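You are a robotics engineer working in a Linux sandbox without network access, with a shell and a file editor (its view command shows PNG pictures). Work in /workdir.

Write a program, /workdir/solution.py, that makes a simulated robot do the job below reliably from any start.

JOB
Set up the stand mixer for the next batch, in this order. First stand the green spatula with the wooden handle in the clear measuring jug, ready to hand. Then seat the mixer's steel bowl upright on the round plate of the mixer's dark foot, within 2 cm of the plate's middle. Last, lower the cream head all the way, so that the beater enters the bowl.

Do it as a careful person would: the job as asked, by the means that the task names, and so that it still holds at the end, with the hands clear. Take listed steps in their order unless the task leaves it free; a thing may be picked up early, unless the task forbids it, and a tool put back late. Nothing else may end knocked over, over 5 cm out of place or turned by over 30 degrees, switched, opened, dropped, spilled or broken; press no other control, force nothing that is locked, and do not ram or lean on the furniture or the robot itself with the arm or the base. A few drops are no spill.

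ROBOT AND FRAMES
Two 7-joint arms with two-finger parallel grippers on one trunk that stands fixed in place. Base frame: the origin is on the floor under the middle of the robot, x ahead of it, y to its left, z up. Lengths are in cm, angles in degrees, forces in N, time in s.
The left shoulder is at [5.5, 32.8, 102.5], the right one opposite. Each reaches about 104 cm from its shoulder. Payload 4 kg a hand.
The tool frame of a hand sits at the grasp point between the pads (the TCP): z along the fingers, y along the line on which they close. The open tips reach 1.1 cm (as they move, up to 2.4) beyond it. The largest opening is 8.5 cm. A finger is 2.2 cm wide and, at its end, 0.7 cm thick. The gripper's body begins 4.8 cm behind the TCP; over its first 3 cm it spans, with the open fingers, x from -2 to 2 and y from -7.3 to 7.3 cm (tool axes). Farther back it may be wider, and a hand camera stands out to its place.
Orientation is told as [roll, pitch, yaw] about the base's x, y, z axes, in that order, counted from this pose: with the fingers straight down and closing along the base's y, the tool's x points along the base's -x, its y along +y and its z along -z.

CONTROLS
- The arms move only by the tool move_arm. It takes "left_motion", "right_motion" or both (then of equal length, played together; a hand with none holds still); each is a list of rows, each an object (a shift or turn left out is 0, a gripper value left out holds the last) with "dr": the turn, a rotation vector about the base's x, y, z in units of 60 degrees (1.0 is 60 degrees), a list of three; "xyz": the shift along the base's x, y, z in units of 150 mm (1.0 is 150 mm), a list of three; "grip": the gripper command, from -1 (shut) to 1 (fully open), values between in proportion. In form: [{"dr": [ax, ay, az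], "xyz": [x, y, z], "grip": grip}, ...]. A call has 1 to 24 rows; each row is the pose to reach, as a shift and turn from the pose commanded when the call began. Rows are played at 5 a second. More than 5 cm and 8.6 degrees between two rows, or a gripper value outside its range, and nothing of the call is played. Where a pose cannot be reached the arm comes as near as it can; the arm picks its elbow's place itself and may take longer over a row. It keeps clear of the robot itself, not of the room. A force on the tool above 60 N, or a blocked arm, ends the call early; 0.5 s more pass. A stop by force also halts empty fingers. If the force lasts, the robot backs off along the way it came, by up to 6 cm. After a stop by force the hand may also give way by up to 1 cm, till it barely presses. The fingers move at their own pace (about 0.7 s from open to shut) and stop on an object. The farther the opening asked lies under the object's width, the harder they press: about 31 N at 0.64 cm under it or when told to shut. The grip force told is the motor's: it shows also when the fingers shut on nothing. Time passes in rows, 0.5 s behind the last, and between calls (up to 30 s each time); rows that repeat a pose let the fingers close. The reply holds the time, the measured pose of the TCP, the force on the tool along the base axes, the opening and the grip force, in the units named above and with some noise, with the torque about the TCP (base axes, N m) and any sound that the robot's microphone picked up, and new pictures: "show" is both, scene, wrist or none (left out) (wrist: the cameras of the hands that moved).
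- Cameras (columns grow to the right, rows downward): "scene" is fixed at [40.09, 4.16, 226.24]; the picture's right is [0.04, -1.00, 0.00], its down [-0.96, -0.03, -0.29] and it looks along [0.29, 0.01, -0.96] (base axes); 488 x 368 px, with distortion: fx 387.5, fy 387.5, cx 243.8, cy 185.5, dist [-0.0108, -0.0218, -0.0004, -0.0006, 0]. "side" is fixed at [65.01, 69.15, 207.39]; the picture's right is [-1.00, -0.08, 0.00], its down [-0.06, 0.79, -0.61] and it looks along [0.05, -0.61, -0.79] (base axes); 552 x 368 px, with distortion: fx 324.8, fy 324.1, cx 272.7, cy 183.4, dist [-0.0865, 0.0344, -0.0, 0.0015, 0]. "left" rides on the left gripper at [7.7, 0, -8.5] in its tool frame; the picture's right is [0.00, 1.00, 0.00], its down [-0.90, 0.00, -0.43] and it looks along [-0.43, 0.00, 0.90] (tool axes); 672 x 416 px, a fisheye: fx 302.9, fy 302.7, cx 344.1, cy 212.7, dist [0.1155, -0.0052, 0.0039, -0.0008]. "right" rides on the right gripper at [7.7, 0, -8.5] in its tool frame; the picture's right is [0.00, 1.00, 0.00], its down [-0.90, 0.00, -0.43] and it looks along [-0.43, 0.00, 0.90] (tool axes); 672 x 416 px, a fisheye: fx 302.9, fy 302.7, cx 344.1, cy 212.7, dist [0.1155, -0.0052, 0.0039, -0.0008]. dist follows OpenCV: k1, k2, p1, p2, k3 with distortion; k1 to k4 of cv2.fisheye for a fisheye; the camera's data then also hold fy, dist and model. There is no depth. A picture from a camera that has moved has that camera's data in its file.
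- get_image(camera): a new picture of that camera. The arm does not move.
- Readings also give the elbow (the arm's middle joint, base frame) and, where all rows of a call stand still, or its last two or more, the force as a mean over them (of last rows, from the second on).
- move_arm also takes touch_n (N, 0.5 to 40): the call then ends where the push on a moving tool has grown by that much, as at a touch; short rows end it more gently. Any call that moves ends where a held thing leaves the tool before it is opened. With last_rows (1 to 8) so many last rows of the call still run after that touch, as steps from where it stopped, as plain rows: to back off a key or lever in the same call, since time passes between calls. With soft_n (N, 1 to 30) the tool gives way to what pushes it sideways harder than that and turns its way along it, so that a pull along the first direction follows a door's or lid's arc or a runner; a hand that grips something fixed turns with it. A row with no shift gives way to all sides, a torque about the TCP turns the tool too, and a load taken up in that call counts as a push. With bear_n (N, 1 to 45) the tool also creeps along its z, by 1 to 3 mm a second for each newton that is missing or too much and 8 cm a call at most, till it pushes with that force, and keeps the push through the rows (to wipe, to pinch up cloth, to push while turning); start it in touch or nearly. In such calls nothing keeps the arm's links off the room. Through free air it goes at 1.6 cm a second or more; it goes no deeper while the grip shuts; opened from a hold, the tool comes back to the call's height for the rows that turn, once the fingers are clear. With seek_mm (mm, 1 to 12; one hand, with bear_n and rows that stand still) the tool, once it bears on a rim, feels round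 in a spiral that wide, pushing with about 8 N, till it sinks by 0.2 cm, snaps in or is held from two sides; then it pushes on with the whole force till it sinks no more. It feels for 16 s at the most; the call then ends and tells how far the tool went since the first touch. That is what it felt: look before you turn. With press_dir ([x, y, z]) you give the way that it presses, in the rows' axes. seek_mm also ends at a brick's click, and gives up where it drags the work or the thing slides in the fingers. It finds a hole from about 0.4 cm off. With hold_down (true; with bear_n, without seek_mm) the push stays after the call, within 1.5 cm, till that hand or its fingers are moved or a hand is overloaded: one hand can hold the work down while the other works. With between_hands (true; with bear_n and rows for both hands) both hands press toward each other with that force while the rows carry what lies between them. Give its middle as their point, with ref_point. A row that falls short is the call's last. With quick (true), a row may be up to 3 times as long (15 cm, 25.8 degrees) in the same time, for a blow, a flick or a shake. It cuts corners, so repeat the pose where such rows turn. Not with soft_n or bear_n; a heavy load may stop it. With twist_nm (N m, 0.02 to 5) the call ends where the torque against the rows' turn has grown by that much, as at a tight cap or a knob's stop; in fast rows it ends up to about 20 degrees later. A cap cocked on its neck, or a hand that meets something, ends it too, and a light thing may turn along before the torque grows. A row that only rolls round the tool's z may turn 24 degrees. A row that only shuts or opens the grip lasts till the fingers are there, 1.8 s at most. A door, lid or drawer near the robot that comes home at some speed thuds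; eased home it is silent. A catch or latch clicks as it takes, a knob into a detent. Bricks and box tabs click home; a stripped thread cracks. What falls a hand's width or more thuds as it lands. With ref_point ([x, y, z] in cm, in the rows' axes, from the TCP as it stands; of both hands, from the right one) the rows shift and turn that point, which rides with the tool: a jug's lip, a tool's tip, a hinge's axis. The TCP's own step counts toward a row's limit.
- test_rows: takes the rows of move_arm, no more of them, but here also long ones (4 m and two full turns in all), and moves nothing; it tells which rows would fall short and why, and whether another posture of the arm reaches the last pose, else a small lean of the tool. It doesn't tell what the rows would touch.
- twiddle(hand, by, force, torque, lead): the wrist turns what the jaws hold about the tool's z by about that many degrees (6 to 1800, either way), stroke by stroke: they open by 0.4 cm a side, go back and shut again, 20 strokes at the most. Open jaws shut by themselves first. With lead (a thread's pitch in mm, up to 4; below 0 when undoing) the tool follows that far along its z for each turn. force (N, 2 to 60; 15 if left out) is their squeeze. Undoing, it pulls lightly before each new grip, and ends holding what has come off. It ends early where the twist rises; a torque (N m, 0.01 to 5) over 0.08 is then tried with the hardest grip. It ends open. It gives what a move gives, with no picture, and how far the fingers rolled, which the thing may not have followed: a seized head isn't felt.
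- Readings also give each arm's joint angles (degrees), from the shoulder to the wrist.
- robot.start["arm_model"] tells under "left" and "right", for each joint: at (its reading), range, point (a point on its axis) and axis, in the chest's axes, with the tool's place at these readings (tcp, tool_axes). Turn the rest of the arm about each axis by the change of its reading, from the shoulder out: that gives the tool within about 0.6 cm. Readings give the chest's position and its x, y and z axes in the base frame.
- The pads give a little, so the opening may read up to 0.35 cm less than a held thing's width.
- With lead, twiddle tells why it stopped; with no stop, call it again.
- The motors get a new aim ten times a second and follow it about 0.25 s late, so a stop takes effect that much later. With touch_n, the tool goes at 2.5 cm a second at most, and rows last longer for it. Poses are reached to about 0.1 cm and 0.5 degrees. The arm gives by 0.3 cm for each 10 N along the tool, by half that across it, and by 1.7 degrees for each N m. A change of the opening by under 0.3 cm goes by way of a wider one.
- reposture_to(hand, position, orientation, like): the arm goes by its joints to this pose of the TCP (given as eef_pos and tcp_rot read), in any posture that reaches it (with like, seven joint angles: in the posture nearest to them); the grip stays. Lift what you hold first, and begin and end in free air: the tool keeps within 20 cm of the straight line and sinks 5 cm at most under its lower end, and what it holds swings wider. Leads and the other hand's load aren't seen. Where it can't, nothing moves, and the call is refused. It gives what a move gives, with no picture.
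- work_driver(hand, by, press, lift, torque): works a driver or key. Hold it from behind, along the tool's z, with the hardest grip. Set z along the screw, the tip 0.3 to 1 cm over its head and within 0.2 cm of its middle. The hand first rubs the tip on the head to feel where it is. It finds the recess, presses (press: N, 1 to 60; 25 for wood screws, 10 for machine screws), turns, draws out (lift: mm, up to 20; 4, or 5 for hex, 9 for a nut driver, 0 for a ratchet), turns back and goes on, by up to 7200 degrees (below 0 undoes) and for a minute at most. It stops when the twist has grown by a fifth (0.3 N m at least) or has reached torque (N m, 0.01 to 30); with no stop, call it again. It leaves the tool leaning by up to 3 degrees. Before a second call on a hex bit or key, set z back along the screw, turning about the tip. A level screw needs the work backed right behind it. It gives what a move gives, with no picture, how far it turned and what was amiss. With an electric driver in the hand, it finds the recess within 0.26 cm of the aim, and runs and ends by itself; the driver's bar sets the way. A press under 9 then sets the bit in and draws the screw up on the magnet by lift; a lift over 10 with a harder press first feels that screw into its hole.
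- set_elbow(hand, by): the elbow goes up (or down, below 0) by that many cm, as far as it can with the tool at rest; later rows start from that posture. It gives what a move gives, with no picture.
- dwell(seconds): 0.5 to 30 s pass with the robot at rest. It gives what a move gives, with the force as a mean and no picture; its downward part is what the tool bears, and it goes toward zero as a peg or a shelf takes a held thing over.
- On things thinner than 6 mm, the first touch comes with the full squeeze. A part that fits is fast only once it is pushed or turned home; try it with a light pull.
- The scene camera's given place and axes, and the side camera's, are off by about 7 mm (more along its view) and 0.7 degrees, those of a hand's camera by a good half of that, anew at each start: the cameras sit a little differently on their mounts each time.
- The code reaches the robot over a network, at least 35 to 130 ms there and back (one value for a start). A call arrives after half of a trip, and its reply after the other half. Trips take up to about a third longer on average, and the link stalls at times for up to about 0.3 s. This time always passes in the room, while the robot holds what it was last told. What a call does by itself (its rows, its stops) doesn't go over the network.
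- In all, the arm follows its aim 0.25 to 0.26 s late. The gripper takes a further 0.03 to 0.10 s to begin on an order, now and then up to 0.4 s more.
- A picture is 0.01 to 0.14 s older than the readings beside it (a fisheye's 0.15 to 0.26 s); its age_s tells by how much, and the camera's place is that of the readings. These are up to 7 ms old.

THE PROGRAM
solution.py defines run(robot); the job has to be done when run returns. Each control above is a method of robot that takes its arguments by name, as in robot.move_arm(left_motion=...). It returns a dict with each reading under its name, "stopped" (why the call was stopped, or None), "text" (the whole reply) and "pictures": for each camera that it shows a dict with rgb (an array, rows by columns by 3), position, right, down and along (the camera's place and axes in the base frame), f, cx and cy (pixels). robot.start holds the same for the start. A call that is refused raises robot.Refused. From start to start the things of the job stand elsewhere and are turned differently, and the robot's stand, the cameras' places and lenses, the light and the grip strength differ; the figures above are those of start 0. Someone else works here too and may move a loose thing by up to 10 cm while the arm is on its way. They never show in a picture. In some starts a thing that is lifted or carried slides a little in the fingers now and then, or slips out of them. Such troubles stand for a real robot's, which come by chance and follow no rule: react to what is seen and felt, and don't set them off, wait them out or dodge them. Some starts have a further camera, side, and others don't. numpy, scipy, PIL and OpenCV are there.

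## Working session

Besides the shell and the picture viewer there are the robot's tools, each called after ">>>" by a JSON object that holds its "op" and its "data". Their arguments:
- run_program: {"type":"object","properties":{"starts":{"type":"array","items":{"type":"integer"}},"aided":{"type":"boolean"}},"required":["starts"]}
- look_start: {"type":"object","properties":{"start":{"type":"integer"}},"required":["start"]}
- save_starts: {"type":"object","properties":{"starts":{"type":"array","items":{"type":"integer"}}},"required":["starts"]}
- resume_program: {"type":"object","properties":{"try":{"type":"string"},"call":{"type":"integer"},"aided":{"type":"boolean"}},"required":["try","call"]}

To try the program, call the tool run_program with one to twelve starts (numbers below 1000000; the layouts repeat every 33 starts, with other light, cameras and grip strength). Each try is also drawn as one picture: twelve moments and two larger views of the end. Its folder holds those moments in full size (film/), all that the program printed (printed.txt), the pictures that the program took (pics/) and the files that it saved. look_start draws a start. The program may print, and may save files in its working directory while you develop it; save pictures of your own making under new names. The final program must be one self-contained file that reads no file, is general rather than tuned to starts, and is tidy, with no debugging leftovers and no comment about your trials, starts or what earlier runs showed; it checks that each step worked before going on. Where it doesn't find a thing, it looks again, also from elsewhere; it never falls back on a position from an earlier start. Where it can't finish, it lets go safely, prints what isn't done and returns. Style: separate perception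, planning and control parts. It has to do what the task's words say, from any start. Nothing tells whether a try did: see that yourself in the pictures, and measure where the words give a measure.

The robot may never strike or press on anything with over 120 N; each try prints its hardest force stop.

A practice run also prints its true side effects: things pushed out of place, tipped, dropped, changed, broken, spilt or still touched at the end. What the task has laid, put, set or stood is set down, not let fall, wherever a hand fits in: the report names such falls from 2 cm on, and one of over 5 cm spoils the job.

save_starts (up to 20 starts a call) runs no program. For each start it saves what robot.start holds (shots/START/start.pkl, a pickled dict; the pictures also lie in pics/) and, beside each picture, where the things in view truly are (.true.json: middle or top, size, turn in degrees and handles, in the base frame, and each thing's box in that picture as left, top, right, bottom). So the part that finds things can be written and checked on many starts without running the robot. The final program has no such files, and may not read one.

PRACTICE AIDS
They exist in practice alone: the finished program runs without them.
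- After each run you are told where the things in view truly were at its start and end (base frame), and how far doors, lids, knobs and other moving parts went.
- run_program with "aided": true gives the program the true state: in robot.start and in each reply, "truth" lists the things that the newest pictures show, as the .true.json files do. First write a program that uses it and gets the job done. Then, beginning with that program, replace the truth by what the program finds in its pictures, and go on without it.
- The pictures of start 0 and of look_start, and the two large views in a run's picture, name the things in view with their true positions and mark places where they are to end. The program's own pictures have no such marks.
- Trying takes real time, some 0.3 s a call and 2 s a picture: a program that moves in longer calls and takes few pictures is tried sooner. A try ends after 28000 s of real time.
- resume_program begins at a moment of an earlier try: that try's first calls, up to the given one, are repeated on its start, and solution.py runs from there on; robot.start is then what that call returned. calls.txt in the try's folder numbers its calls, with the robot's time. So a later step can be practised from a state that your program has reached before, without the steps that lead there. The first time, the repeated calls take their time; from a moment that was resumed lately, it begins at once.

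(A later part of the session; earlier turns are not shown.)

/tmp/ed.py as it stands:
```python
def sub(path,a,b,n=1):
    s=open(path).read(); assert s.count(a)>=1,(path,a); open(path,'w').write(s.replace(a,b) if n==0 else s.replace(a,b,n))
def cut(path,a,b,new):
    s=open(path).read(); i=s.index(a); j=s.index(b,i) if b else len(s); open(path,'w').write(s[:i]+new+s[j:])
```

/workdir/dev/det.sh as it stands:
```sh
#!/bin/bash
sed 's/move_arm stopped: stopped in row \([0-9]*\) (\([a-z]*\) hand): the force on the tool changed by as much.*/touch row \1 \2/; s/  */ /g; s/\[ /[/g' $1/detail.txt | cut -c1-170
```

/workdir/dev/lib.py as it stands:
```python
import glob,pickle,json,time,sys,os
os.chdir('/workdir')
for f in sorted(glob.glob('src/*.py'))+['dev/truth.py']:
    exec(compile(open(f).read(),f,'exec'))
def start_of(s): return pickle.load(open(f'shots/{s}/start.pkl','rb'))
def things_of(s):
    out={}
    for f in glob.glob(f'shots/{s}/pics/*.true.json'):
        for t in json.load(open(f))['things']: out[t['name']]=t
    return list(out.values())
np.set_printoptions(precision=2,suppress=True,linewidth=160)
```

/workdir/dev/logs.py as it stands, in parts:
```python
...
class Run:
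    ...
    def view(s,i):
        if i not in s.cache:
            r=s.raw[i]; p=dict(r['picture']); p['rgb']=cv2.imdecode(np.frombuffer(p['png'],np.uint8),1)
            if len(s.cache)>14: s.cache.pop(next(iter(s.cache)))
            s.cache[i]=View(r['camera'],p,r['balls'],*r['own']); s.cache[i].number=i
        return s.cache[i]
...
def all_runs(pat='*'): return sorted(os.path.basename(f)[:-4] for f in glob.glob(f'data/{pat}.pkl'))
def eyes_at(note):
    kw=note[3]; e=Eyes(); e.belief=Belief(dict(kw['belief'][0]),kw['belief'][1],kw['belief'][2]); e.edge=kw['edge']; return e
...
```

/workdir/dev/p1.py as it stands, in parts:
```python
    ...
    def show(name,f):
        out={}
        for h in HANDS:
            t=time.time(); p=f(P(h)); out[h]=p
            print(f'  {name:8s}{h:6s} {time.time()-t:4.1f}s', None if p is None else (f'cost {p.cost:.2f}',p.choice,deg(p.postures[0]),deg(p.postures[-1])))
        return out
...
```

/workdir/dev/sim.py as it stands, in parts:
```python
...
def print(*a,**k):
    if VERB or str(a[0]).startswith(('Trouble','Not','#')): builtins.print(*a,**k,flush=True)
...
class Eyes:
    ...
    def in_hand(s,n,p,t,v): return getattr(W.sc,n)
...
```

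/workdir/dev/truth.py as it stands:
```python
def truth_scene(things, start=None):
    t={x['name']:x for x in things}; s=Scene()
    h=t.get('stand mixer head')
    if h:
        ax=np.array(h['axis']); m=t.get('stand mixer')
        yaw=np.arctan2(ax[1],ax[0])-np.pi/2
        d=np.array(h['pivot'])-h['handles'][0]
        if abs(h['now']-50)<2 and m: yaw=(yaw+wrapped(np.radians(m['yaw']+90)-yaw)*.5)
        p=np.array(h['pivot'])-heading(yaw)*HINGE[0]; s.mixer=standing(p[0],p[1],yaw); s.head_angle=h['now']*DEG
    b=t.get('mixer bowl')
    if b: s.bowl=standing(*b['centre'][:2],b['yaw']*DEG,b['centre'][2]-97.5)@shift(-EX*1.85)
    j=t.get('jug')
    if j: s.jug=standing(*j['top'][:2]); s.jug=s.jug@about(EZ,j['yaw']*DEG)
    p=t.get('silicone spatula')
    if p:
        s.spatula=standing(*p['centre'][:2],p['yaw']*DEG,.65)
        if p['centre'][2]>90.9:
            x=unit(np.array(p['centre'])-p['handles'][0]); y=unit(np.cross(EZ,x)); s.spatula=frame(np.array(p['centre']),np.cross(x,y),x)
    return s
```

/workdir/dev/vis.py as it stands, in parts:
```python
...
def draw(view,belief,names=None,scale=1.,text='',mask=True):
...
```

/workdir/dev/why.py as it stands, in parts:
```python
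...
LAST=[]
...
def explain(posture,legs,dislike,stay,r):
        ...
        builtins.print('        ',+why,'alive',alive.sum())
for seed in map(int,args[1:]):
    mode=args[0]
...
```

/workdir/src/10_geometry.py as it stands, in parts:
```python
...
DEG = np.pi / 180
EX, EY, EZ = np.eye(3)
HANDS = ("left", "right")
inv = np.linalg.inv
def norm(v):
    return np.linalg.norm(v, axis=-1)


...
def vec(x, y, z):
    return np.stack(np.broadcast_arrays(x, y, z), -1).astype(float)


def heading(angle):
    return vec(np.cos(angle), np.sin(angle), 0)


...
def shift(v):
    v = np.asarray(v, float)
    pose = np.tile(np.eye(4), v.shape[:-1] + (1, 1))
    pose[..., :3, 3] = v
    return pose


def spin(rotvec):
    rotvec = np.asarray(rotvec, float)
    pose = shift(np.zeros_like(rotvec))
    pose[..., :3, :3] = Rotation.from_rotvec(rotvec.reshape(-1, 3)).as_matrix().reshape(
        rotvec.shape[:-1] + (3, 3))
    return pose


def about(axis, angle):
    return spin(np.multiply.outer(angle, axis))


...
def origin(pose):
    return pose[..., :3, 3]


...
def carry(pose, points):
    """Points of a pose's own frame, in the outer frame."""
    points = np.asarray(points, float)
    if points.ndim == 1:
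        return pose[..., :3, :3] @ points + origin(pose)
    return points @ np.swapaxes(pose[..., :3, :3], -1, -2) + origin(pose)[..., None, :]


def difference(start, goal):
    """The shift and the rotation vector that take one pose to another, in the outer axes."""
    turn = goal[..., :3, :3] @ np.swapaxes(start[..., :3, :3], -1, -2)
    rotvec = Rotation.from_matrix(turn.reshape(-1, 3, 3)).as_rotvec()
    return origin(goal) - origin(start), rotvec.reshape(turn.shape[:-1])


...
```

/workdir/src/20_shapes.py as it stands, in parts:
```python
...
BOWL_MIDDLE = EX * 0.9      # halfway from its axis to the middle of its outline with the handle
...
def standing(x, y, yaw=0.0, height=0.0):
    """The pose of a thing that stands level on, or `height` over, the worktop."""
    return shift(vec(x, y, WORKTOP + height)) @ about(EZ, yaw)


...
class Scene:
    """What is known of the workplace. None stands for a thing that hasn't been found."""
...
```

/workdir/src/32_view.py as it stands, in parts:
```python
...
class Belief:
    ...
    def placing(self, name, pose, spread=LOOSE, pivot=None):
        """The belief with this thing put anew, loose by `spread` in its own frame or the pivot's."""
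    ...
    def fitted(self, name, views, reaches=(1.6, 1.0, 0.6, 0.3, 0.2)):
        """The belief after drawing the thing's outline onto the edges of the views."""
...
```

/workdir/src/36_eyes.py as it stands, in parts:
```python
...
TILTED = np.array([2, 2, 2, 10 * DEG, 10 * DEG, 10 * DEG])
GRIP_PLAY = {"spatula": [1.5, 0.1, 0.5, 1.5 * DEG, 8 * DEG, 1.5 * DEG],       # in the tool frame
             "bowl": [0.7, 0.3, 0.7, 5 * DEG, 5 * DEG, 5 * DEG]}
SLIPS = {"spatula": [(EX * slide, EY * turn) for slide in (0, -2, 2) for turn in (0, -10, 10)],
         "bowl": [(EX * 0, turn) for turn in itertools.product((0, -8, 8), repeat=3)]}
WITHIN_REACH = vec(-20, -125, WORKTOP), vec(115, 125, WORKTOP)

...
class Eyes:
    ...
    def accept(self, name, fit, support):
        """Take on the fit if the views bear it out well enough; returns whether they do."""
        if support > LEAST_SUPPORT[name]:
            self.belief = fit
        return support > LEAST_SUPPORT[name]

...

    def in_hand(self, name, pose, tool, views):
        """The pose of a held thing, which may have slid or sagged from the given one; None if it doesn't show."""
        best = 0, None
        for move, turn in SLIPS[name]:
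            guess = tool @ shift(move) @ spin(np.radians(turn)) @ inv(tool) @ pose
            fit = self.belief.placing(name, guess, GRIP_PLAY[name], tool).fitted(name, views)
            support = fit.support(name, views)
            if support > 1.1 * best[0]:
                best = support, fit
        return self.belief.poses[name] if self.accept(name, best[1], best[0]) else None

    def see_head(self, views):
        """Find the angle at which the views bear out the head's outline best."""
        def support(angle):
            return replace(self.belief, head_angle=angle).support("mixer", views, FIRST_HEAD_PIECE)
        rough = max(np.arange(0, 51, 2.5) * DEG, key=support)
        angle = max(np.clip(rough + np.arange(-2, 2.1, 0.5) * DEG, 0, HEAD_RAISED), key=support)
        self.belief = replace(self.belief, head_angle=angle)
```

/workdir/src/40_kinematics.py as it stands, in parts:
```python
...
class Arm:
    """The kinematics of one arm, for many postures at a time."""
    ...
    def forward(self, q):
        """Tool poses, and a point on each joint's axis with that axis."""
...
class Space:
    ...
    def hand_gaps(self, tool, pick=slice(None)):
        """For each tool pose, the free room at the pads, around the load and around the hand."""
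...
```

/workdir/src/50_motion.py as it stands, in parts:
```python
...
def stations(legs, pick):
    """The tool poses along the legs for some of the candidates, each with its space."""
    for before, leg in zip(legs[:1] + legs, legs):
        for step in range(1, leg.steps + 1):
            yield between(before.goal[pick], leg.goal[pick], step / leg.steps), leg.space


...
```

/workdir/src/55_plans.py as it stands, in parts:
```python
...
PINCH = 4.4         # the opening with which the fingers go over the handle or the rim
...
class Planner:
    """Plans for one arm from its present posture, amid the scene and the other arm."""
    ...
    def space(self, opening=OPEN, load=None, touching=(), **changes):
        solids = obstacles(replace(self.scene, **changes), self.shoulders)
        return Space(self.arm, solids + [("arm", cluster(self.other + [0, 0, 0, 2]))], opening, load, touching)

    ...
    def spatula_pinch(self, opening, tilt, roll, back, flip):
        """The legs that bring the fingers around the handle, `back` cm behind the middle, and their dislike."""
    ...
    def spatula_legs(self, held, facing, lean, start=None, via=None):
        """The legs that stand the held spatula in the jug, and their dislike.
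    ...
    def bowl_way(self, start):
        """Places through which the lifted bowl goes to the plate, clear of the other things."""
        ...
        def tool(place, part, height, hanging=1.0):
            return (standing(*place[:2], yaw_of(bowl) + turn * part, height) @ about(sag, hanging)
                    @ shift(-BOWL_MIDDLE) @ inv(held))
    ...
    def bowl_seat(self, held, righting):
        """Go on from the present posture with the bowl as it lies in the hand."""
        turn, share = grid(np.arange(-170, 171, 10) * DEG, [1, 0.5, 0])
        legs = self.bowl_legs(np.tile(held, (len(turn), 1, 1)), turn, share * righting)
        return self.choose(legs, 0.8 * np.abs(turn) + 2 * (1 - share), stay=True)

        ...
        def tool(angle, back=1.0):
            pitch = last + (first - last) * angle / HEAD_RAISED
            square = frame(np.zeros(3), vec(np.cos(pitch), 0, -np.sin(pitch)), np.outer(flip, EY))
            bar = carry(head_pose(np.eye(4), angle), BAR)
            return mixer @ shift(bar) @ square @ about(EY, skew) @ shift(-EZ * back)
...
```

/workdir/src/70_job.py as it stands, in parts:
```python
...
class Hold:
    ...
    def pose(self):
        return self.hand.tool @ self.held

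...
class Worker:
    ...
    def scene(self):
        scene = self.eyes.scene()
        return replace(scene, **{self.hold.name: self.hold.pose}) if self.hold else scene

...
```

```bash
cd /workdir; cat dev/vis.py; cat > dev/s2.py <<'E'
exec(open('/workdir/dev/logs.py').read())
r=Run('019_start20')
n=[n for n in r.notes if n[0]=='in_hand bowl'][1]
e=eyes_at(n); views=[r.view(i) for i in n[1]]; pose,tool=n[3]['args'][1:3]
print('held',(inv(tool)@pose).round(2))
t=n[2]['mixer bowl']; res=[]
t0=time.time()
for tilt_dir in np.arange(0,360,20)*DEG:
    R=spin(heading(tilt_dir)*44*DEG)@about(EZ,16*DEG)
    guess=shift(np.array(t['centre']))@R@shift(-vec(1.85,0,7.5))
    fit=e.belief.placing('bowl',guess,TILTED).fitted('bowl',views)
    res.append((fit.support('bowl',views),tilt_dir/DEG,fit, norm(carry(guess,vec(13,0,10))-t['handles'][0])))
res.sort(key=lambda x:-x[0]); print(time.time()-t0)
for s,d,f,h in res[:4]: print(s,d,h,carry(f.poses['bowl'],vec(1.85,0,7.5)),np.arccos(f.poses['bowl'][2,2])/DEG)
b=res[0][2].poses['bowl']; print((inv(tool)@b).round(2)); print('tool in bowl',(inv(b)@tool).round(2)); print('before',(inv(pose)@tool).round(2))
print(difference(inv(tool)@pose,inv(tool)@b)[1]/DEG)
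cv2.imwrite('dev/t.png',np.hstack([cv2.resize(draw(v,res[0][2],['bowl'],1.,mask=False),(672,416)) for v in views[:2]]))
E
OMP_NUM_THREADS=1 python3 dev/s2.py
```

```text
sys.path.insert(0,'dev')
from cam import load as loadpic, grid as tiles
def start_views(s,cams=('scene','side')):
    st=start_of(s); arms={h:Arm(st,h) for h in HANDS}
    balls={h:arms[h].balls(np.radians(st[h+'_joint angles']),OPEN) for h in HANDS}
    return st,[View(c,st['pictures'][c],np.vstack([b for h,b in balls.items() if h!=c]),OPEN if c in HANDS else None) for c in cams]
def draw(view,belief,names=None,scale=1.,text='',mask=True):
    im=np.asarray(view.picture['rgb'])[:,:,::-1].copy()
    im=cv2.resize(im,None,fx=scale,fy=scale,interpolation=cv2.INTER_CUBIC)
    if mask:
        cs,_=cv2.findContours(cv2.resize((view.free<.5).astype(np.uint8),im.shape[1::-1],interpolation=0),cv2.RETR_LIST,cv2.CHAIN_APPROX_SIMPLE); cv2.drawContours(im,cs,-1,(255,128,0),1)
    for n in names or [k for k in belief.poses if k in MODELS]:
        eye=belief.eye(view); p,_,part=outline(view,eye,belief.poses[n],MODELS[n],belief.blockers(n))
        if not len(p): continue
        px=(view.project(carry(inv(eye)@belief.poses[n],p))+.5)*scale-.5
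        for x,y in px.clip(-99,9999): cv2.circle(im,(int(round(x)),int(round(y))),1 if scale>1.3 else 0,{'jug':(255,0,255),'bowl':(0,255,255)}.get(n,(0,0,255)),-1)
    cv2.putText(im,text,(4,16),0,.5,(0,0,255),2)
    return im
held [[-0.54  0.67 -0.51  7.26]
 [ 0.75  0.66  0.07  8.63]
 [ 0.39 -0.34 -0.86 10.99]
 [ 0.    0.    0.    1.  ]]
2.2057535648345947
0.504453723401364 80.0 1.672372856552986 [ 78.31  19.18 100.73] 41.393663580717494
0.493763316583997 59.99999999999999 2.0713896891937127 [ 78.21  19.61 100.76] 43.87682183305977
0.41489861325399285 100.0 1.730989179049077 [ 78.33  18.68 100.73] 36.96276217081964
0.23047858356865322 119.99999999999999 1.2490250289975247 [ 78.65  18.5  100.64] 33.1499849394059
[[-0.14  0.36 -0.92 16.04]
 [ 0.66  0.73  0.18  6.59]
 [ 0.73 -0.59 -0.34  6.63]
 [ 0.    0.    0.    1.  ]]
tool in bowl [[-0.14  0.66  0.73 -6.93]
 [ 0.36  0.73 -0.59 -6.71]
 [-0.92  0.18 -0.34 15.86]
 [ 0.    0.    0.    1.  ]]
before [[-0.54  0.75  0.39 -6.79]
 [ 0.67  0.66 -0.34 -6.79]
 [-0.51  0.07 -0.86 12.48]
 [ 0.    0.    0.    1.  ]]
[ 8.91 37.85 -0.76]
```

View /workdir/dev/t.png

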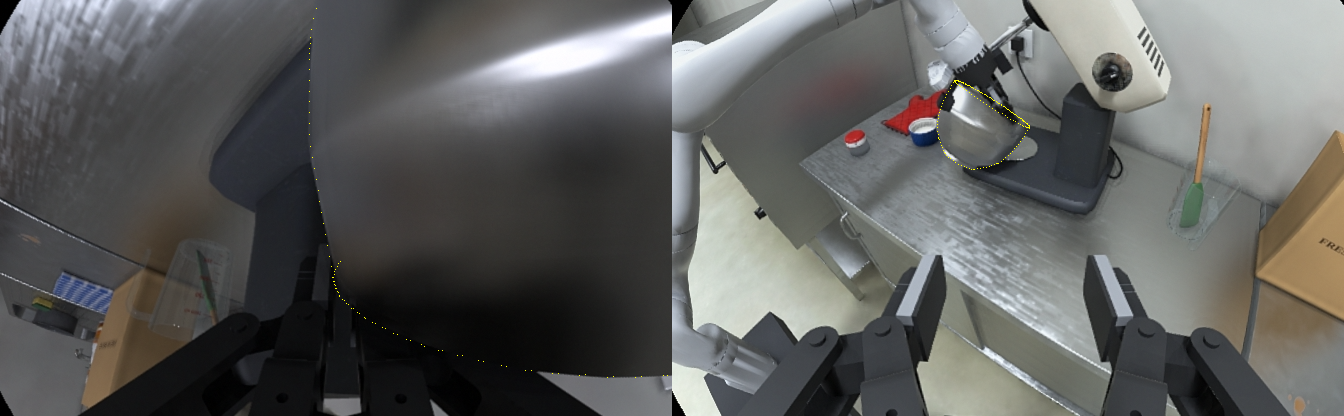

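```bash
cd /workdir; export OMP_NUM_THREADS=1; python3 dev/why.py x 14 22; dev/det.sh runs/019_start22 | sed -n '/== stand_spatula/,/== seat_bowl/p' | head -50; grep -h "in_hand" runs/01[49]*/detail.txt | awk '{print $2,$4}' | sort | uniq -c | awk '{printf "%s %s x%s; ",$2,$3,$1}'
```

```text
14 the spatula can't be stood in the jug with this grip spatula(61,2,95) jug(61,-29,-97) bowl(86,34,0) mixer(78,5,0) bag(95,-51,1) edge(54,1,1)
    right ['down', 'leant', 'clear'] stay n 1296 reach 395 plan None free 0 best [(1234, -0.2, ('jug handle', 'hand', 21)), (1235, -0.2, ('jug handle', 'hand', 21)), (1236, -0.2, ('jug handle', 'hand', 21))]
    right ['down', 'leant', 'clear']  n 144 reach 55 plan None free 0 best [(138, -0.1, ('jug handle', 'hand', 7)), (14, -0.1, ('jug handle', 'hand', 7)), (114, -0.1, ('jug handle', 'hand', 7))]
#   go failed left ['lower_spatula', 'watch_jug', 'peer'] plan 11.2 22 the left arm can't get to where it is needed spatula(49,-21,-96) jug(70,-34,25) bowl(68,24,0) mixer(69,-1,-1) bag(85,-59,-1) edge(44,-0,-1)
    left ['then down', 'then leant', 'then clear']  n 972 reach 36 plan None free 1 best [(625, 1.0, ('arm', 'hand', 6)), (463, -0.3, ('arm', 'hand', 6)), (629, -0.4, ('arm', 'hand', 7))]
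         Counter({'arm': 10}) alive 0
== stand_spatula call 25 t=42 cpu=8
 find spatula v12+4 True s0.60 3.4s [48.75 -20.32 90.65] yaw -97 tilt 0 err [0.05 0.18 0. ] 0.8deg
 track jug v12+4 True s0.27 0.6s [70.34 -34.26 90.04] yaw -9 tilt 0 err [0.04 -0.06 0.04] 0.0deg
 track spatula v16+1 True s0.62 0.3s [48.68 -20.36 90.68] yaw -97 tilt 0 err [-0.02 0.14 0.03] 0.5deg
 home 7.21 [-0.13 -0.04 0.08] [0.22 -0.12 0.41]
 track spatula v17+1 True s0.61 0.2s [48.65 -20.31 90.68] yaw -96 tilt 0 err [-0.05 0.19 0.03] 0.4deg
 home 7.21 [0.04 0.02 -0.08] [-0.37 -0.06 0.02]
 track spatula v18+1 True s0.53 0.2s [48.67 -20.29 90.68] yaw -96 tilt 0 err [-0.03 0.21 0.03] 0.4deg
 in_hand spatula v19+1 s0.57 0.2s [48.99 -20.25 96.22] yaw -96 tilt 0 err [0.09 0.15 0.02] 0.0deg
Trouble: the left arm can't get to where it is needed.
== stand_spatula call 44 t=70 cpu=22
Trouble: the left arm can't get to where it is needed.
== stand_spatula call 44 t=70 cpu=27
 track jug v20+4 True s0.21 0.5s [70.45 -34.29 90.04] yaw -10 tilt 0 err [0.15 -0.09 0.04] 0.0deg
 in_hand spatula v24+4 s0.57 0.6s [70.11 -34.53 122.44] yaw 71 tilt 87 err [0.01 -0.03 0.34] 0.0deg
 stays jug v24+4 True s0.24 0.4s [70.46 -34.23 90.08] yaw -10 tilt 0 err [0.16 -0.03 0.08] 0.0deg
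 home 1.30 [-0.21 0.14 -0.41] [-2.75 1.14 -6.63]
 in_hand spatula v28+4 s0.59 0.6s [69.97 -34.89 122.03] yaw -8 tilt 90 err [0.07 -0.09 0.33] 0.0deg
 stays jug v28+4 True s0.17 0.4s [70.49 -34.25 90.08] yaw -10 tilt 0 err [0.19 -0.05 0.08] 0.0deg
 home 1.19 [0.1 -0.03 -0.09] [0.03 0.29 2.42]
 [66] touch row 7 right
 tip [0.08 -0.07 0.19]
 stays jug v32+3 True s0.22 0.4s [70.49 -34.25 90.08] yaw -10 tilt 0 err [0.19 -0.05 0.08] 0.0deg
 [70] touch row 1 right
 find spatula v35+4 True s0.50 3.0s [72.85 -30.62 102.92] yaw -121 tilt 67 shifted [2.43 3.84 -1.07] err [0.15 -0.02 0.22] 0.0deg
 track jug v35+4 True s0.21 0.5s [70.5 -34.35 90.09] yaw -9 tilt 0 err [0.2 -0.15 0.09] 0.0deg
== seat_bowl call 83 t=136 cpu=39
bowl s0.25 x1; bowl s0.46 x2; bowl s0.48 x1; bowl s0.49 x2; bowl s0.50 x3; bowl s0.51 x4; bowl s0.52 x6; bowl s0.53 x2; bowl s0.54 x7; bowl s0.55 x6; bowl s0.56 x4; bowl s0.57 x9; bowl s0.58 x8; bowl s0.59 x5; bowl s0.60 x2; bowl s0.61 x3; bowl s0.62 x3; bowl s0.63 x1; bowl s0.64 x3; bowl s0.67 x3; bowl s0.68 x2; bowl s0.69 x1; spatula s0.42 x1; spatula s0.43 x2; spatula s0.44 x2; spatula s0.45 x2; spatula s0.46 x6; spatula s0.47 x3; spatula s0.49 x2; spatula s0.50 x1; spatula s0.51 x4; spatula s0.52 x2; spatula s0.53 x2; spatula s0.54 x4; spatula s0.55 x5; spatula s0.56 x7; spatula s0.57 x12; spatula s0.58 x9; spatula s0.59 x10; spatula s0.60 x6; spatula s0.61 x1; spatula s0.62 x2; 
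```

```bash
cd /workdir; cp -r src /tmp/src_019; cat > dev/s3.py <<'E'
exec(open('/workdir/dev/logs.py').read())
def new(e,name,pose,tool,views,slips):
    best=0,None
    for move,turn in slips:
        guess=tool@spin(np.radians(turn))@inv(tool)@pose@shift(move)
        fit=e.belief.placing(name,guess,GRIP_PLAY[name],tool).fitted(name,views); s=fit.support(name,views)
        if s>1.1*best[0]: best=s,fit
    return best
A=[(-EZ*d,(x,y,0)) for d in (0,1.7) for x in (0,-8,8) for y in (0,-10,10)]
B=[(-EZ*d,(x,y,0)) for d in (0,1.7,3.4) for x in (0,-12,12) for y in (0,-15,15,-30,30,-45,45)]
part=int(sys.argv[1])
for name in all_runs('01[349]*')[part::2]:
    r=Run(name); out=[]
    for n in r.notes:
        if n[0]=='in_hand bowl':
            t=n[2].get('mixer bowl'); pose,tool=n[3]['args'][1:3]; views=[r.view(i) for i in n[1]]
            own=[v for v in views if r.raw[v.number]['own'] and norm(origin(r.raw[v.number]['tools'][v.camera])-origin(tool))<.1]
            def err(b): p=b.poses['bowl']; return f"{norm(carry(p,vec(1.85,0,7.5))-t['centre']):.1f}/{np.arccos(min(p[2,2],1))/DEG-t['tilt']:+.0f}"
            e=eyes_at(n); e.in_hand('bowl',pose,tool,own); o=err(e.belief)
            e=eyes_at(n); s,f=new(e,'bowl',pose,tool,own,A); txt=f"[{o} > {err(f)} s{s:.2f}"
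            if s<.4 or t['tilt']>15:
                s,f=new(e,'bowl',pose,tool,own,B); txt+=f" WIDEown {err(f)} s{s:.2f}"
                s,f=new(e,'bowl',pose,tool,views,B); txt+=f" WIDE {err(f)} s{s:.2f}"
            out.append(txt+']')
    print(name[:3],name[9:],' '.join(out),flush=True)
E
export OMP_NUM_THREADS=1; python3 dev/s3.py 0 > /tmp/a.txt & python3 dev/s3.py 1 > /tmp/b.txt; wait; sort /tmp/a.txt /tmp/b.txt
```

```text
013 0 [0.1/-1 > 0.2/-1 s0.56] [0.3/+1 > 0.3/+1 s0.49] [0.2/+1 > 0.2/+1 s0.55]
013 12 [0.5/+0 > 0.5/+0 s0.57] [0.5/+1 > 0.5/+1 s0.55] [0.3/-1 > 0.3/-1 s0.56]
013 16 [0.1/-0 > 0.2/-0 s0.66] [0.1/+1 > 0.1/+1 s0.51] [0.2/+1 > 0.2/+1 s0.48]
013 18 [0.2/-1 > 0.5/-1 s0.49] [0.2/-0 > 0.3/-2 s0.35 WIDEown 0.3/-2 s0.35 WIDE 0.2/+0 s0.44] [0.2/-0 > 0.2/-0 s0.56]
013 3 [0.7/-1 > 0.7/-1 s0.51] [0.8/+0 > 0.8/+0 s0.41] [0.3/-1 > 0.3/-1 s0.58]
013 7 [3.0/+2 > 3.0/+2 s0.55] [4.5/-1 > 3.6/+1 s0.61] [3.5/+1 > 3.5/+1 s0.51] [3.7/-1 > 3.7/-1 s0.48] [3.5/-2 > 3.5/-2 s0.59]
014 1 [0.6/-1 > 0.6/-1 s0.63] [1.1/-1 > 1.1/-1 s0.44] [0.4/-1 > 0.5/-1 s0.55]
014 10 [0.2/+0 > 0.2/+0 s0.69] [0.3/-0 > 0.3/-0 s0.66] [0.3/+1 > 0.3/+1 s0.57]
014 11 [0.2/-0 > 0.2/-0 s0.58] [0.3/+1 > 0.3/+1 s0.48] [0.2/-1 > 0.2/-1 s0.57]
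014 12 [1.0/+5 > 1.0/+5 s0.67] [0.4/+1 > 0.4/+1 s0.57] [0.8/-1 > 0.8/-1 s0.55] [0.1/+0 > 0.1/+0 s0.56] [0.3/-1 > 0.3/-1 s0.57] [0.4/-2 > 0.4/-2 s0.53]
014 18 [0.3/-0 > 0.3/-0 s0.50] [0.2/-0 > 0.4/+3 s0.60] [0.3/+0 > 0.3/+0 s0.52]
014 2 [0.3/+0 > 0.3/+0 s0.68] [0.7/-1 > 0.7/-1 s0.50] [0.1/+1 > 0.1/+1 s0.65]
014 4 [0.3/+1 > 0.3/+1 s0.52] [0.3/+0 > 0.3/+0 s0.42] [0.0/+1 > 0.0/+1 s0.56]
014 5 [0.4/+1 > 0.4/+1 s0.55] [1.2/+0 > 1.1/+2 s0.41] [0.3/-1 > 0.3/-1 s0.57]
014 6 [0.0/+1 > 0.0/+1 s0.59] [0.1/-0 > 0.1/-0 s0.64] [0.1/+1 > 0.1/+1 s0.61]
014 7 [0.2/+0 > 0.2/+0 s0.57] [0.4/+0 > 0.4/+0 s0.59] [0.2/+1 > 0.2/+1 s0.57]
014 8 [0.2/+1 > 0.2/+1 s0.64] [0.1/+0 > 0.1/+0 s0.69] [0.2/+0 > 0.2/+0 s0.67]
014 9 [0.2/+1 > 0.2/+1 s0.67] [0.2/+1 > 0.2/+1 s0.44] [0.4/-0 > 0.4/-0 s0.66]
019 13 [0.5/+1 > 0.4/+1 s0.60] [0.6/-0 > 0.6/-0 s0.47] [0.3/-1 > 0.3/-1 s0.61]
019 14 [0.4/-1 > 0.2/+0 s0.48] [0.5/-1 > 0.5/-1 s0.46] [0.3/+0 > 0.3/+0 s0.55]
019 15 [0.1/+0 > 0.4/+0 s0.54] [0.1/+0 > 0.1/+0 s0.70] [0.3/+0 > 0.3/+0 s0.66]
019 16 [0.1/-0 > 0.1/-0 s0.68] [0.2/+0 > 0.2/+0 s0.74] [0.2/+0 > 0.2/+0 s0.75]
019 17 [0.1/-0 > 0.2/-1 s0.59] [0.3/-0 > 0.3/-0 s0.46] [0.4/+0 > 0.4/+0 s0.61]
019 19 [0.3/-0 > 0.3/-0 s0.54] [0.2/-0 > 0.2/-0 s0.49] [0.3/-1 > 0.3/-1 s0.53]
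019 20 [0.2/-0 > 0.2/-0 s0.67] [1.8/-20 > 1.8/-19 s0.52 WIDEown 0.8/-6 s0.59 WIDE 0.3/-3 s0.50] [0.2/+1 > 0.2/+1 s0.54] [0.5/-1 > 0.3/-1 s0.64] [0.2/-1 > 0.2/-1 s0.61]
019 21 [0.2/-1 > 0.2/-1 s0.57] [0.2/+0 > 0.2/+0 s0.68] [0.1/-1 > 0.1/-1 s0.70]
019 22 [1.5/+8 > 1.5/+8 s0.64] [1.5/+8 > 0.4/+0 s0.59] [0.2/-1 > 0.2/-1 s0.58]
019 33 [0.3/+1 > 0.1/-0 s0.46] [0.1/+0 > 0.1/+0 s0.46] [0.2/+0 > 0.2/+0 s0.60]
019 36 [0.3/-1 > 0.3/-1 s0.55] [0.1/+1 > 0.1/+1 s0.61] [0.1/+0 > 0.1/+0 s0.68] [0.1/-1 > 0.1/-1 s0.63]
019 51 [0.5/-1 > 0.5/-1 s0.50] [0.4/+1 > 0.4/+1 s0.64] [0.2/+0 > 0.2/+0 s0.67]
```

```bash
cd /workdir; python3 - <<'E'
exec(open('/tmp/ed.py').read())
p='src/36_eyes.py'
cut(p,'SLIPS = {','WITHIN_REACH =','''SLIPS = {"spatula": [(EX * slide, EY * swing)       # a shift in the thing's frame, and degrees of turn in the tool's
                     for slide in (0, -2, 2, -4, 4) for swing in (0, -10, 10, -25, 25, -40, 40)],
         "bowl": [(-EZ * slide, vec(sag, swing, 0))
                  for slide in (0, 1.7, 3.4) for sag in (0, -10, 10) for swing in (0, -12, 12, -27, 27, -42, 42)]}
CLEAR_SUPPORT = 0.42
''')
cut(p,'    def in_hand','    def see_head','''    def in_hand(self, name, pose, tool, views):
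        """The pose of a held thing, which may have slid or sagged from the given one; None if it doesn't show.

        Large slips are tried only while no small one is clearly borne out."""
        best = 0, None
        for move, turn in sorted(SLIPS[name], key=lambda slip: np.hypot(norm(slip[0]) * 5, norm(slip[1]))):
            if np.hypot(norm(move) * 5, norm(turn)) > 16 and best[0] > CLEAR_SUPPORT:
                break
            guess = tool @ spin(np.radians(turn)) @ inv(tool) @ pose @ shift(move)
            fit = self.belief.placing(name, guess, GRIP_PLAY[name], tool).fitted(name, views)
            support = fit.support(name, views)
            if support > 1.1 * best[0]:
                best = support, fit
        return self.belief.poses[name] if self.accept(name, best[1], best[0]) else None

''')
E
cat > dev/s4.py <<'E'
exec(open('/workdir/dev/logs.py').read())
part=int(sys.argv[1])
for name in all_runs('01[49]*')[part::2]:
    r=Run(name); out=[]
    for n in r.notes:
        if n[0].startswith('in_hand'):
            k=n[0].split()[1]; t=n[2].get('mixer bowl' if k=='bowl' else 'silicone spatula'); pose,tool=n[3]['args'][1:3]; views=[r.view(i) for i in n[1]]
            if k=='bowl' and len(views)==1: continue
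            e=eyes_at(n); t0=time.process_time(); p=e.in_hand(k,pose,tool,views); dt=time.process_time()-t0
            if k=='bowl': out.append(f"B{norm(carry(p,vec(1.85,0,7.5))-t['centre']):.1f}/{np.arccos(min(p[2,2],1))/DEG-t['tilt']:+.0f}({dt:.1f}s)")
            else: out.append(f"S{norm(origin(p)-t['centre']):.1f}({dt:.1f}s)")
    print(name[:3],name[9:],' '.join(out),flush=True)
E
export OMP_NUM_THREADS=1; python3 dev/s4.py 0 > /tmp/a.txt & python3 dev/s4.py 1 > /tmp/b.txt; wait; sort /tmp/a.txt /tmp/b.txt
cat > dev/s5.py <<'E'
exec(open('/workdir/dev/lib.py').read())
st=start_of(0); arm=Arm(st,'right')
sc=Scene(jug=standing(70,-30),spatula=standing(50,0,0,.65)); sh=np.array([[5.5,32.8,102],[5.5,-32.8,102]])
pl=Planner(arm,np.radians(st['right_joint angles']),sc,sh,np.array([[0,0,-99,1.]]),[])
for flip in (1,-1):
  for t in (0,10,20,35,-15,-30):
    row=[]
    for b in (3,5.5,7,8.5,10.5):
        legs,_=pl.spatula_pinch(PINCH,np.array([t*DEG]),np.zeros(1),np.array([b]),np.array([flip]))
        held=inv(legs[1].goal)@sc.spatula; best=-9
        for lean in (20,-20,10,-10):
            L,_=pl.spatula_legs(held,np.zeros(1),np.array([lean*DEG]))
            for l in L: l.space.solids[:]=[s for s in l.space.solids if s[0].startswith('jug')]
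            best=max(best,min(sp.hand_gaps(tool,np.array([0]))[0,[0,2]].min() for tool,sp in stations(L,np.array([0]))))
        row.append(best)
    print(flip,t,np.array(row))
E
python3 dev/s5.py
```

```text
014 1 S0.2(0.2s) S0.3(0.4s) S0.3(0.4s) B0.5/+1(1.0s) B0.5/-1(1.0s)
014 10 S0.3(0.2s) S0.2(0.4s) S0.2(0.4s) S0.2(0.4s) B0.3/+0(0.9s) B0.3/+0(0.9s)
014 11 S0.2(0.2s) S0.2(0.4s) S0.1(0.4s) S0.1(0.4s) B0.2/+1(1.0s) B0.1/-1(1.0s)
014 12 S0.5(0.2s) S0.3(0.4s) S0.2(0.4s) B0.4/-1(1.0s) B0.4/-1(0.9s) B0.4/-1(0.9s)
014 18 S0.2(0.2s) S0.3(0.4s) S0.3(0.4s) B0.2/-0(1.0s) B0.3/+0(1.0s)
014 2 S0.1(0.2s) S0.3(0.4s) S0.3(0.4s) S0.3(0.4s) B0.2/+1(1.0s) B0.1/+1(1.0s)
014 4 S0.2(0.2s) S0.4(0.4s) S0.4(0.4s) B0.2/+1(1.0s) B0.1/+1(1.0s)
014 5 S0.1(0.2s) S0.3(0.4s) S0.2(0.4s) B0.3/+0(1.0s) B0.4/-0(1.0s)
014 6 S0.2(0.2s) S0.3(0.4s) S0.2(0.4s) B0.1/-1(1.0s) B0.1/+0(1.0s)
014 7 S0.3(0.2s) S0.2(0.4s) S0.2(0.4s) B0.2/+0(1.0s) B0.3/+1(1.0s)
014 8 S0.2(0.2s) S0.2(0.4s) S0.2(0.4s) B0.2/+0(1.0s) B0.2/+0(1.0s)
014 9 S0.3(0.2s) S0.3(0.2s) S0.6(0.3s) S0.6(0.3s) B0.3/+1(1.0s) B0.3/-1(1.0s)
019 13 S0.3(0.2s) S0.5(0.5s) S0.4(0.5s) S0.4(0.5s) B0.4/+1(1.2s) B0.3/-1(1.3s)
019 14 S0.3(0.2s) S0.3(0.2s) S0.2(0.2s) S0.1(0.2s) S0.2(0.5s) S0.1(0.5s) B0.2/+0(1.2s) B0.2/-1(1.2s)
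019 15 S0.4(0.3s) S0.5(0.8s) S0.5(0.8s) B0.1/+0(1.3s) B0.2/+0(1.3s)
019 16 S0.2(0.2s) S0.3(0.5s) S0.2(0.5s) B0.2/+0(1.3s) B0.2/+0(1.3s)
019 17 S0.2(0.2s) S0.3(0.6s) S0.4(0.5s) B0.2/+0(1.2s) B0.3/+0(1.3s)
019 19 S0.2(0.2s) S0.3(0.2s) S0.2(0.2s) S0.3(0.5s) S0.3(0.5s) B0.2/+0(1.2s) B0.3/-1(1.3s)
019 20 S0.4(0.2s) S0.4(0.5s) S0.4(0.5s) B0.3/-3(3.5s) B0.2/+0(1.1s) B0.3/-1(1.1s)
019 21 S0.2(0.2s) S0.2(0.2s) S0.4(0.5s) S0.5(0.6s) B0.1/+0(1.3s) B0.0/-0(1.3s)
019 22 S0.2(0.2s) S0.3(0.5s) S0.4(0.6s) B0.2/-0(1.3s) B0.2/-1(1.4s)
019 33 S0.5(0.2s) S0.3(0.5s) S0.4(0.5s) B0.1/+1(1.2s) B0.1/-1(1.2s)
019 36 S0.2(0.2s) S0.4(0.6s) S0.6(0.5s) B0.1/+0(1.3s) B0.1/-1(1.2s)
019 51 S0.1(0.2s) S0.4(0.5s) S0.4(0.5s) B0.3/+0(1.3s) B0.1/+0(1.3s)Traceback (most recent call last):
  File "/workdir/dev/s5.py", line 12, in <module>
    L,_=pl.spatula_legs(held,np.zeros(1),np.array([lean*DEG]))
        ~~~~~~~~~~~~~~~^^^^^^^^^^^^^^^^^^^^^^^^^^^^^^^^^^^^^^^
  File "src/55_plans.py", line 99, in spatula_legs
    in_the_way = shortfall(apart(tip + toward * 10, carry(self.scene.mixer, -EX * 18)), 25)
                                                    ~~~~~^^^^^^^^^^^^^^^^^^^^^^^^^^^^
  File "src/10_geometry.py", line 94, in carry
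    return pose[..., :3, :3] @ points + origin(pose)
           ~~~~^^^^^^^^^^^^^
TypeError: 'NoneType' object is not subscriptable
```

```bash
cd /workdir; export OMP_NUM_THREADS=1; sed -i 's/sc=Scene(jug/sc=Scene(mixer=standing(90,40),jug/' dev/s5.py; python3 dev/s5.py; dev/det.sh runs/019_start36 | sed -n '/== seat_bowl/,/Trouble/p'
```

```text
1 0 [-1.86 -0.1   1.04  2.24  3.96]
1 10 [0.24 2.11 3.31 4.56 6.31]
1 20 [1.68 4.17 5.46 6.77 8.55]
1 35 [ 2.87  5.35  6.85  8.34 10.09]
1 -15 [-3.3  -3.23 -2.17 -1.05  0.57]
1 -30 [-3.53 -3.53 -3.21 -3.45 -2.7 ]
-1 0 [-2.36 -2.36 -1.39 -0.33  1.21]
-1 10 [-0.97  0.14  1.18  2.26  3.84]
-1 20 [0.85 2.54 3.62 4.77 6.38]
-1 35 [2.87 5.35 6.85 8.25 9.99]
-1 -15 [-2.73 -2.66 -2.85 -2.56 -2.44]
-1 -30 [-3.53 -3.16 -2.37 -2.79 -2.65]
== seat_bowl call 81 t=122 cpu=30
 find mixer v39+4 True s0.56 1.3s [75.14 2.31 89.95] yaw 5 tilt 0 err [-0.04 0.02 -0.05] 0.1deg
 find bowl v39+4 True s0.48 1.2s [79.44 30.71 89.97] yaw -1 tilt 0 err [0.02 -0.05 -0.04] 1.4deg
 track bowl v43+4 True s0.55 0.6s [79.51 30.59 90. ] yaw -2 tilt 0 err [0.1 -0.18 -0.01] 1.6deg
 see_bowl_handle bowl v43+4 s0.00 0.2s [79.5 30.58 90.02] yaw -5 tilt 0 err [0.09 -0.31 0.01] 5.4deg
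 track bowl v47+1 True s0.58 0.3s [79.47 30.49 90. ] yaw -5 tilt 0 err [0.06 -0.39 -0.01] 5.3deg
 home 3.72 [-0.03 -0.06 0.02] [-0.16 -0.17 -0.06]
 track bowl v48+1 True s0.60 0.2s [79.52 30.56 90. ] yaw -5 tilt 0 err [0.11 -0.32 -0.01] 5.2deg
 home 3.72 [0.03 -0.01 -0.04] [-0.08 -0.1 0.07]
 track bowl v49+1 True s0.53 0.2s [79.66 30.63 90. ] yaw -6 tilt 0 err [0.24 -0.27 -0.02] 5.6deg
 in_hand bowl v50+1 s0.55 0.9s [78.91 30.35 91.99] yaw -4 tilt 2 shifted [-0.8 -0.46 -0.47] err [0.13 -0.3 -0.03] 6.7deg
 [107] touch row 2 left
Trouble: the bowl can't be brought to the plate with this grip.
== seat_bowl call 109 t=165 cpu=39
 find mixer v51+4 True s0.55 1.3s [75.26 2.17 89.95] yaw 5 tilt 0 err [0.08 -0.12 -0.05] 0.2deg
 find bowl v51+4 True s0.50 1.2s [78.85 30.46 90.04] yaw -6 tilt 1 err [0.09 -0.39 0.01] 8.2deg
 track bowl v55+4 True s0.55 0.6s [78.72 30.48 90.08] yaw -6 tilt 1 err [-0.04 -0.36 0.05] 8.0deg
 see_bowl_handle bowl v55+4 s0.00 0.2s [78.71 30.48 90.08] yaw -3 tilt 1 err [-0.04 -0.26 0.05] 4.7deg
 track bowl v59+1 True s0.53 0.1s [78.52 30.68 90.05] yaw -3 tilt 1 err [-0.23 -0.05 0.02] 4.8deg
 home 3.19 [-0.2 0.19 0.02] [-0.13 -0.22 0.05]
 track bowl v60+1 True s0.52 0.1s [78.59 30.66 90.05] yaw -3 tilt 1 err [-0.17 -0.09 0.03] 5.0deg
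 home 3.25 [0.07 0.07 -0.11] [0.25 0.34 -0.23]
 track bowl v61+1 True s0.57 0.1s [78.65 30.71 90.04] yaw -3 tilt 1 err [-0.12 -0.02 0.02] 5.0deg
 in_hand bowl v62+1 s0.61 1.0s [78.25 31.05 92.38] yaw -2 tilt 2 err [-0.09 -0.02 0.02] 3.0deg
 in_hand bowl v63+4 s0.60 2.4s [71.72 6.65 97.52] yaw -41 tilt 2 err [-0.05 -0. -0.05] 1.5deg
 track mixer v63+4 True s0.53 0.9s [75.13 2.38 89.95] yaw 5 tilt 0 err [-0.05 0.1 -0.05] 0.0deg
 in_hand bowl v67+4 s0.56 2.4s [74.27 2.99 95.31] yaw -41 tilt 0 err [-0.04 -0.03 0.01] 1.6deg
 track mixer v67+4 True s0.62 1.1s [75.1 2.44 89.95] yaw 5 tilt 0 err [-0.08 0.15 -0.05] 0.1deg
 [150] touch row 1 left
 seat True [0.07 0.03 -0.03]
 track bowl v71+1 True s0.56 0.2s [74.54 3.03 94.08] yaw -43 tilt 1 err [-0.14 -0.08 -0.04] 4.8deg
 find mixer v72+4 True s0.53 1.4s [75.08 2.48 89.93] yaw 5 tilt 0 err [-0.1 0.19 -0.07] 0.1deg
 find bowl v72+4 True s0.53 1.3s [74.49 3.13 94.01] yaw -42 tilt 1 err [-0.18 0.05 -0.11] 4.0deg
== lower_head call 160 t=234 cpu=57
 find mixer v76+4 True s0.52 1.2s [75.05 2.5 89.93] yaw 5 tilt 0 err [-0.13 0.21 -0.07] 0.1deg
 see_head v76+4 s0.00 0.7s 50.0 
 track mixer v80+4 True s0.45 1.1s [75.15 2.43 89.92] yaw 5 tilt 0 err [-0.04 0.14 -0.08] 0.1deg
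 track bowl v80+4 True s0.56 0.6s [74.53 3.1 94.01] yaw -42 tilt 1 err [-0.13 0.03 -0.11] 3.8deg
 home 4.60 [0.13 -0.14 -0.02] [-0. -0.09 -0.18]
 track mixer v84+4 True s0.44 1.1s [75.16 2.41 89.92] yaw 5 tilt 0 err [-0.02 0.12 -0.08] 0.1deg
 track bowl v84+4 True s0.56 0.6s [74.53 3.1 94.03] yaw -42 tilt 1 err [-0.12 0.03 -0.09] 3.5deg
 home 4.60 [-0.04 -0.04 0.02] [0.1 -0.07 0.36]
 [182] touch row 11 right
 head True [0.17 -0.27 -0.01]
 see_head v88+4 s0.00 0.8s 0.0 
 see_head v92+4 s0.00 0.7s 0.0 
Done: the spatula stands in the jug, the bowl is on the plate and the head is down.
== end call 195 t=286 cpu=67 pictures 96
```

```bash
cd /workdir; cat > dev/s6.py <<'E'
exec(open('/workdir/dev/logs.py').read())
import builtins
from collections import Counter
src=open('dev/why.py').read(); exec(src[src.index('LAST=[]'):src.index('for seed in')])
r=Run('019_start36'); n=[n for n in r.notes if n[0]=='in_hand bowl'][0]
e=eyes_at(n); pose,tool=n[3]['args'][1:3]; p=e.in_hand('bowl',pose,tool,[r.view(i) for i in n[1]])
st=start_of(3); raw=r.raw[n[1][0]]
arms={h:Arm(st,h) for h in HANDS}; sh=np.array([a.shoulder for a in arms.values()])
print(origin(tool),origin(arms['left'].forward(raw['q']['left'][None])[0]))
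pl=Planner(arms['left'],raw['q']['left'],e.scene(),sh,raw['balls'],[])
print(pl.bowl_seat(inv(tool)@p,1)); explain(*LAST[-1])
print(np.degrees(raw['q']['left'])); print(pl.bowl_way(carry(p,BOWL_MIDDLE)))
E
OMP_NUM_THREADS=1 python3 dev/s6.py
```

```text
[ 73.76  22.86 105.03] [[ 73.76  22.89 105.06]]
None
    left ['over', 'seated', 'clear'] stay n 105 reach 25 plan None free 0 best [(40, -0.2, ('beater', 'hand', 18)), (39, -0.3, ('beater', 'hand', 18)), (41, -0.3, ('beater', 'hand', 21))]
[-20.1  42.8 -47.4  62.1  21.2  58.1  17.3]
[[79.81 30.29 91.98]
 [79.43 30.45 91.81]
 [79.05 30.61 91.64]
 [78.67 30.77 91.47]
 [78.29 30.93 91.3 ]
 [77.91 31.1  91.13]
 [77.53 31.26 90.96]
 [76.72 27.04 90.79]
 [75.91 22.81 90.62]
 [75.1  18.59 90.45]
 [74.29 14.37 90.28]
 [73.48 10.15 90.11]
 [72.67  5.92 89.94]]
```

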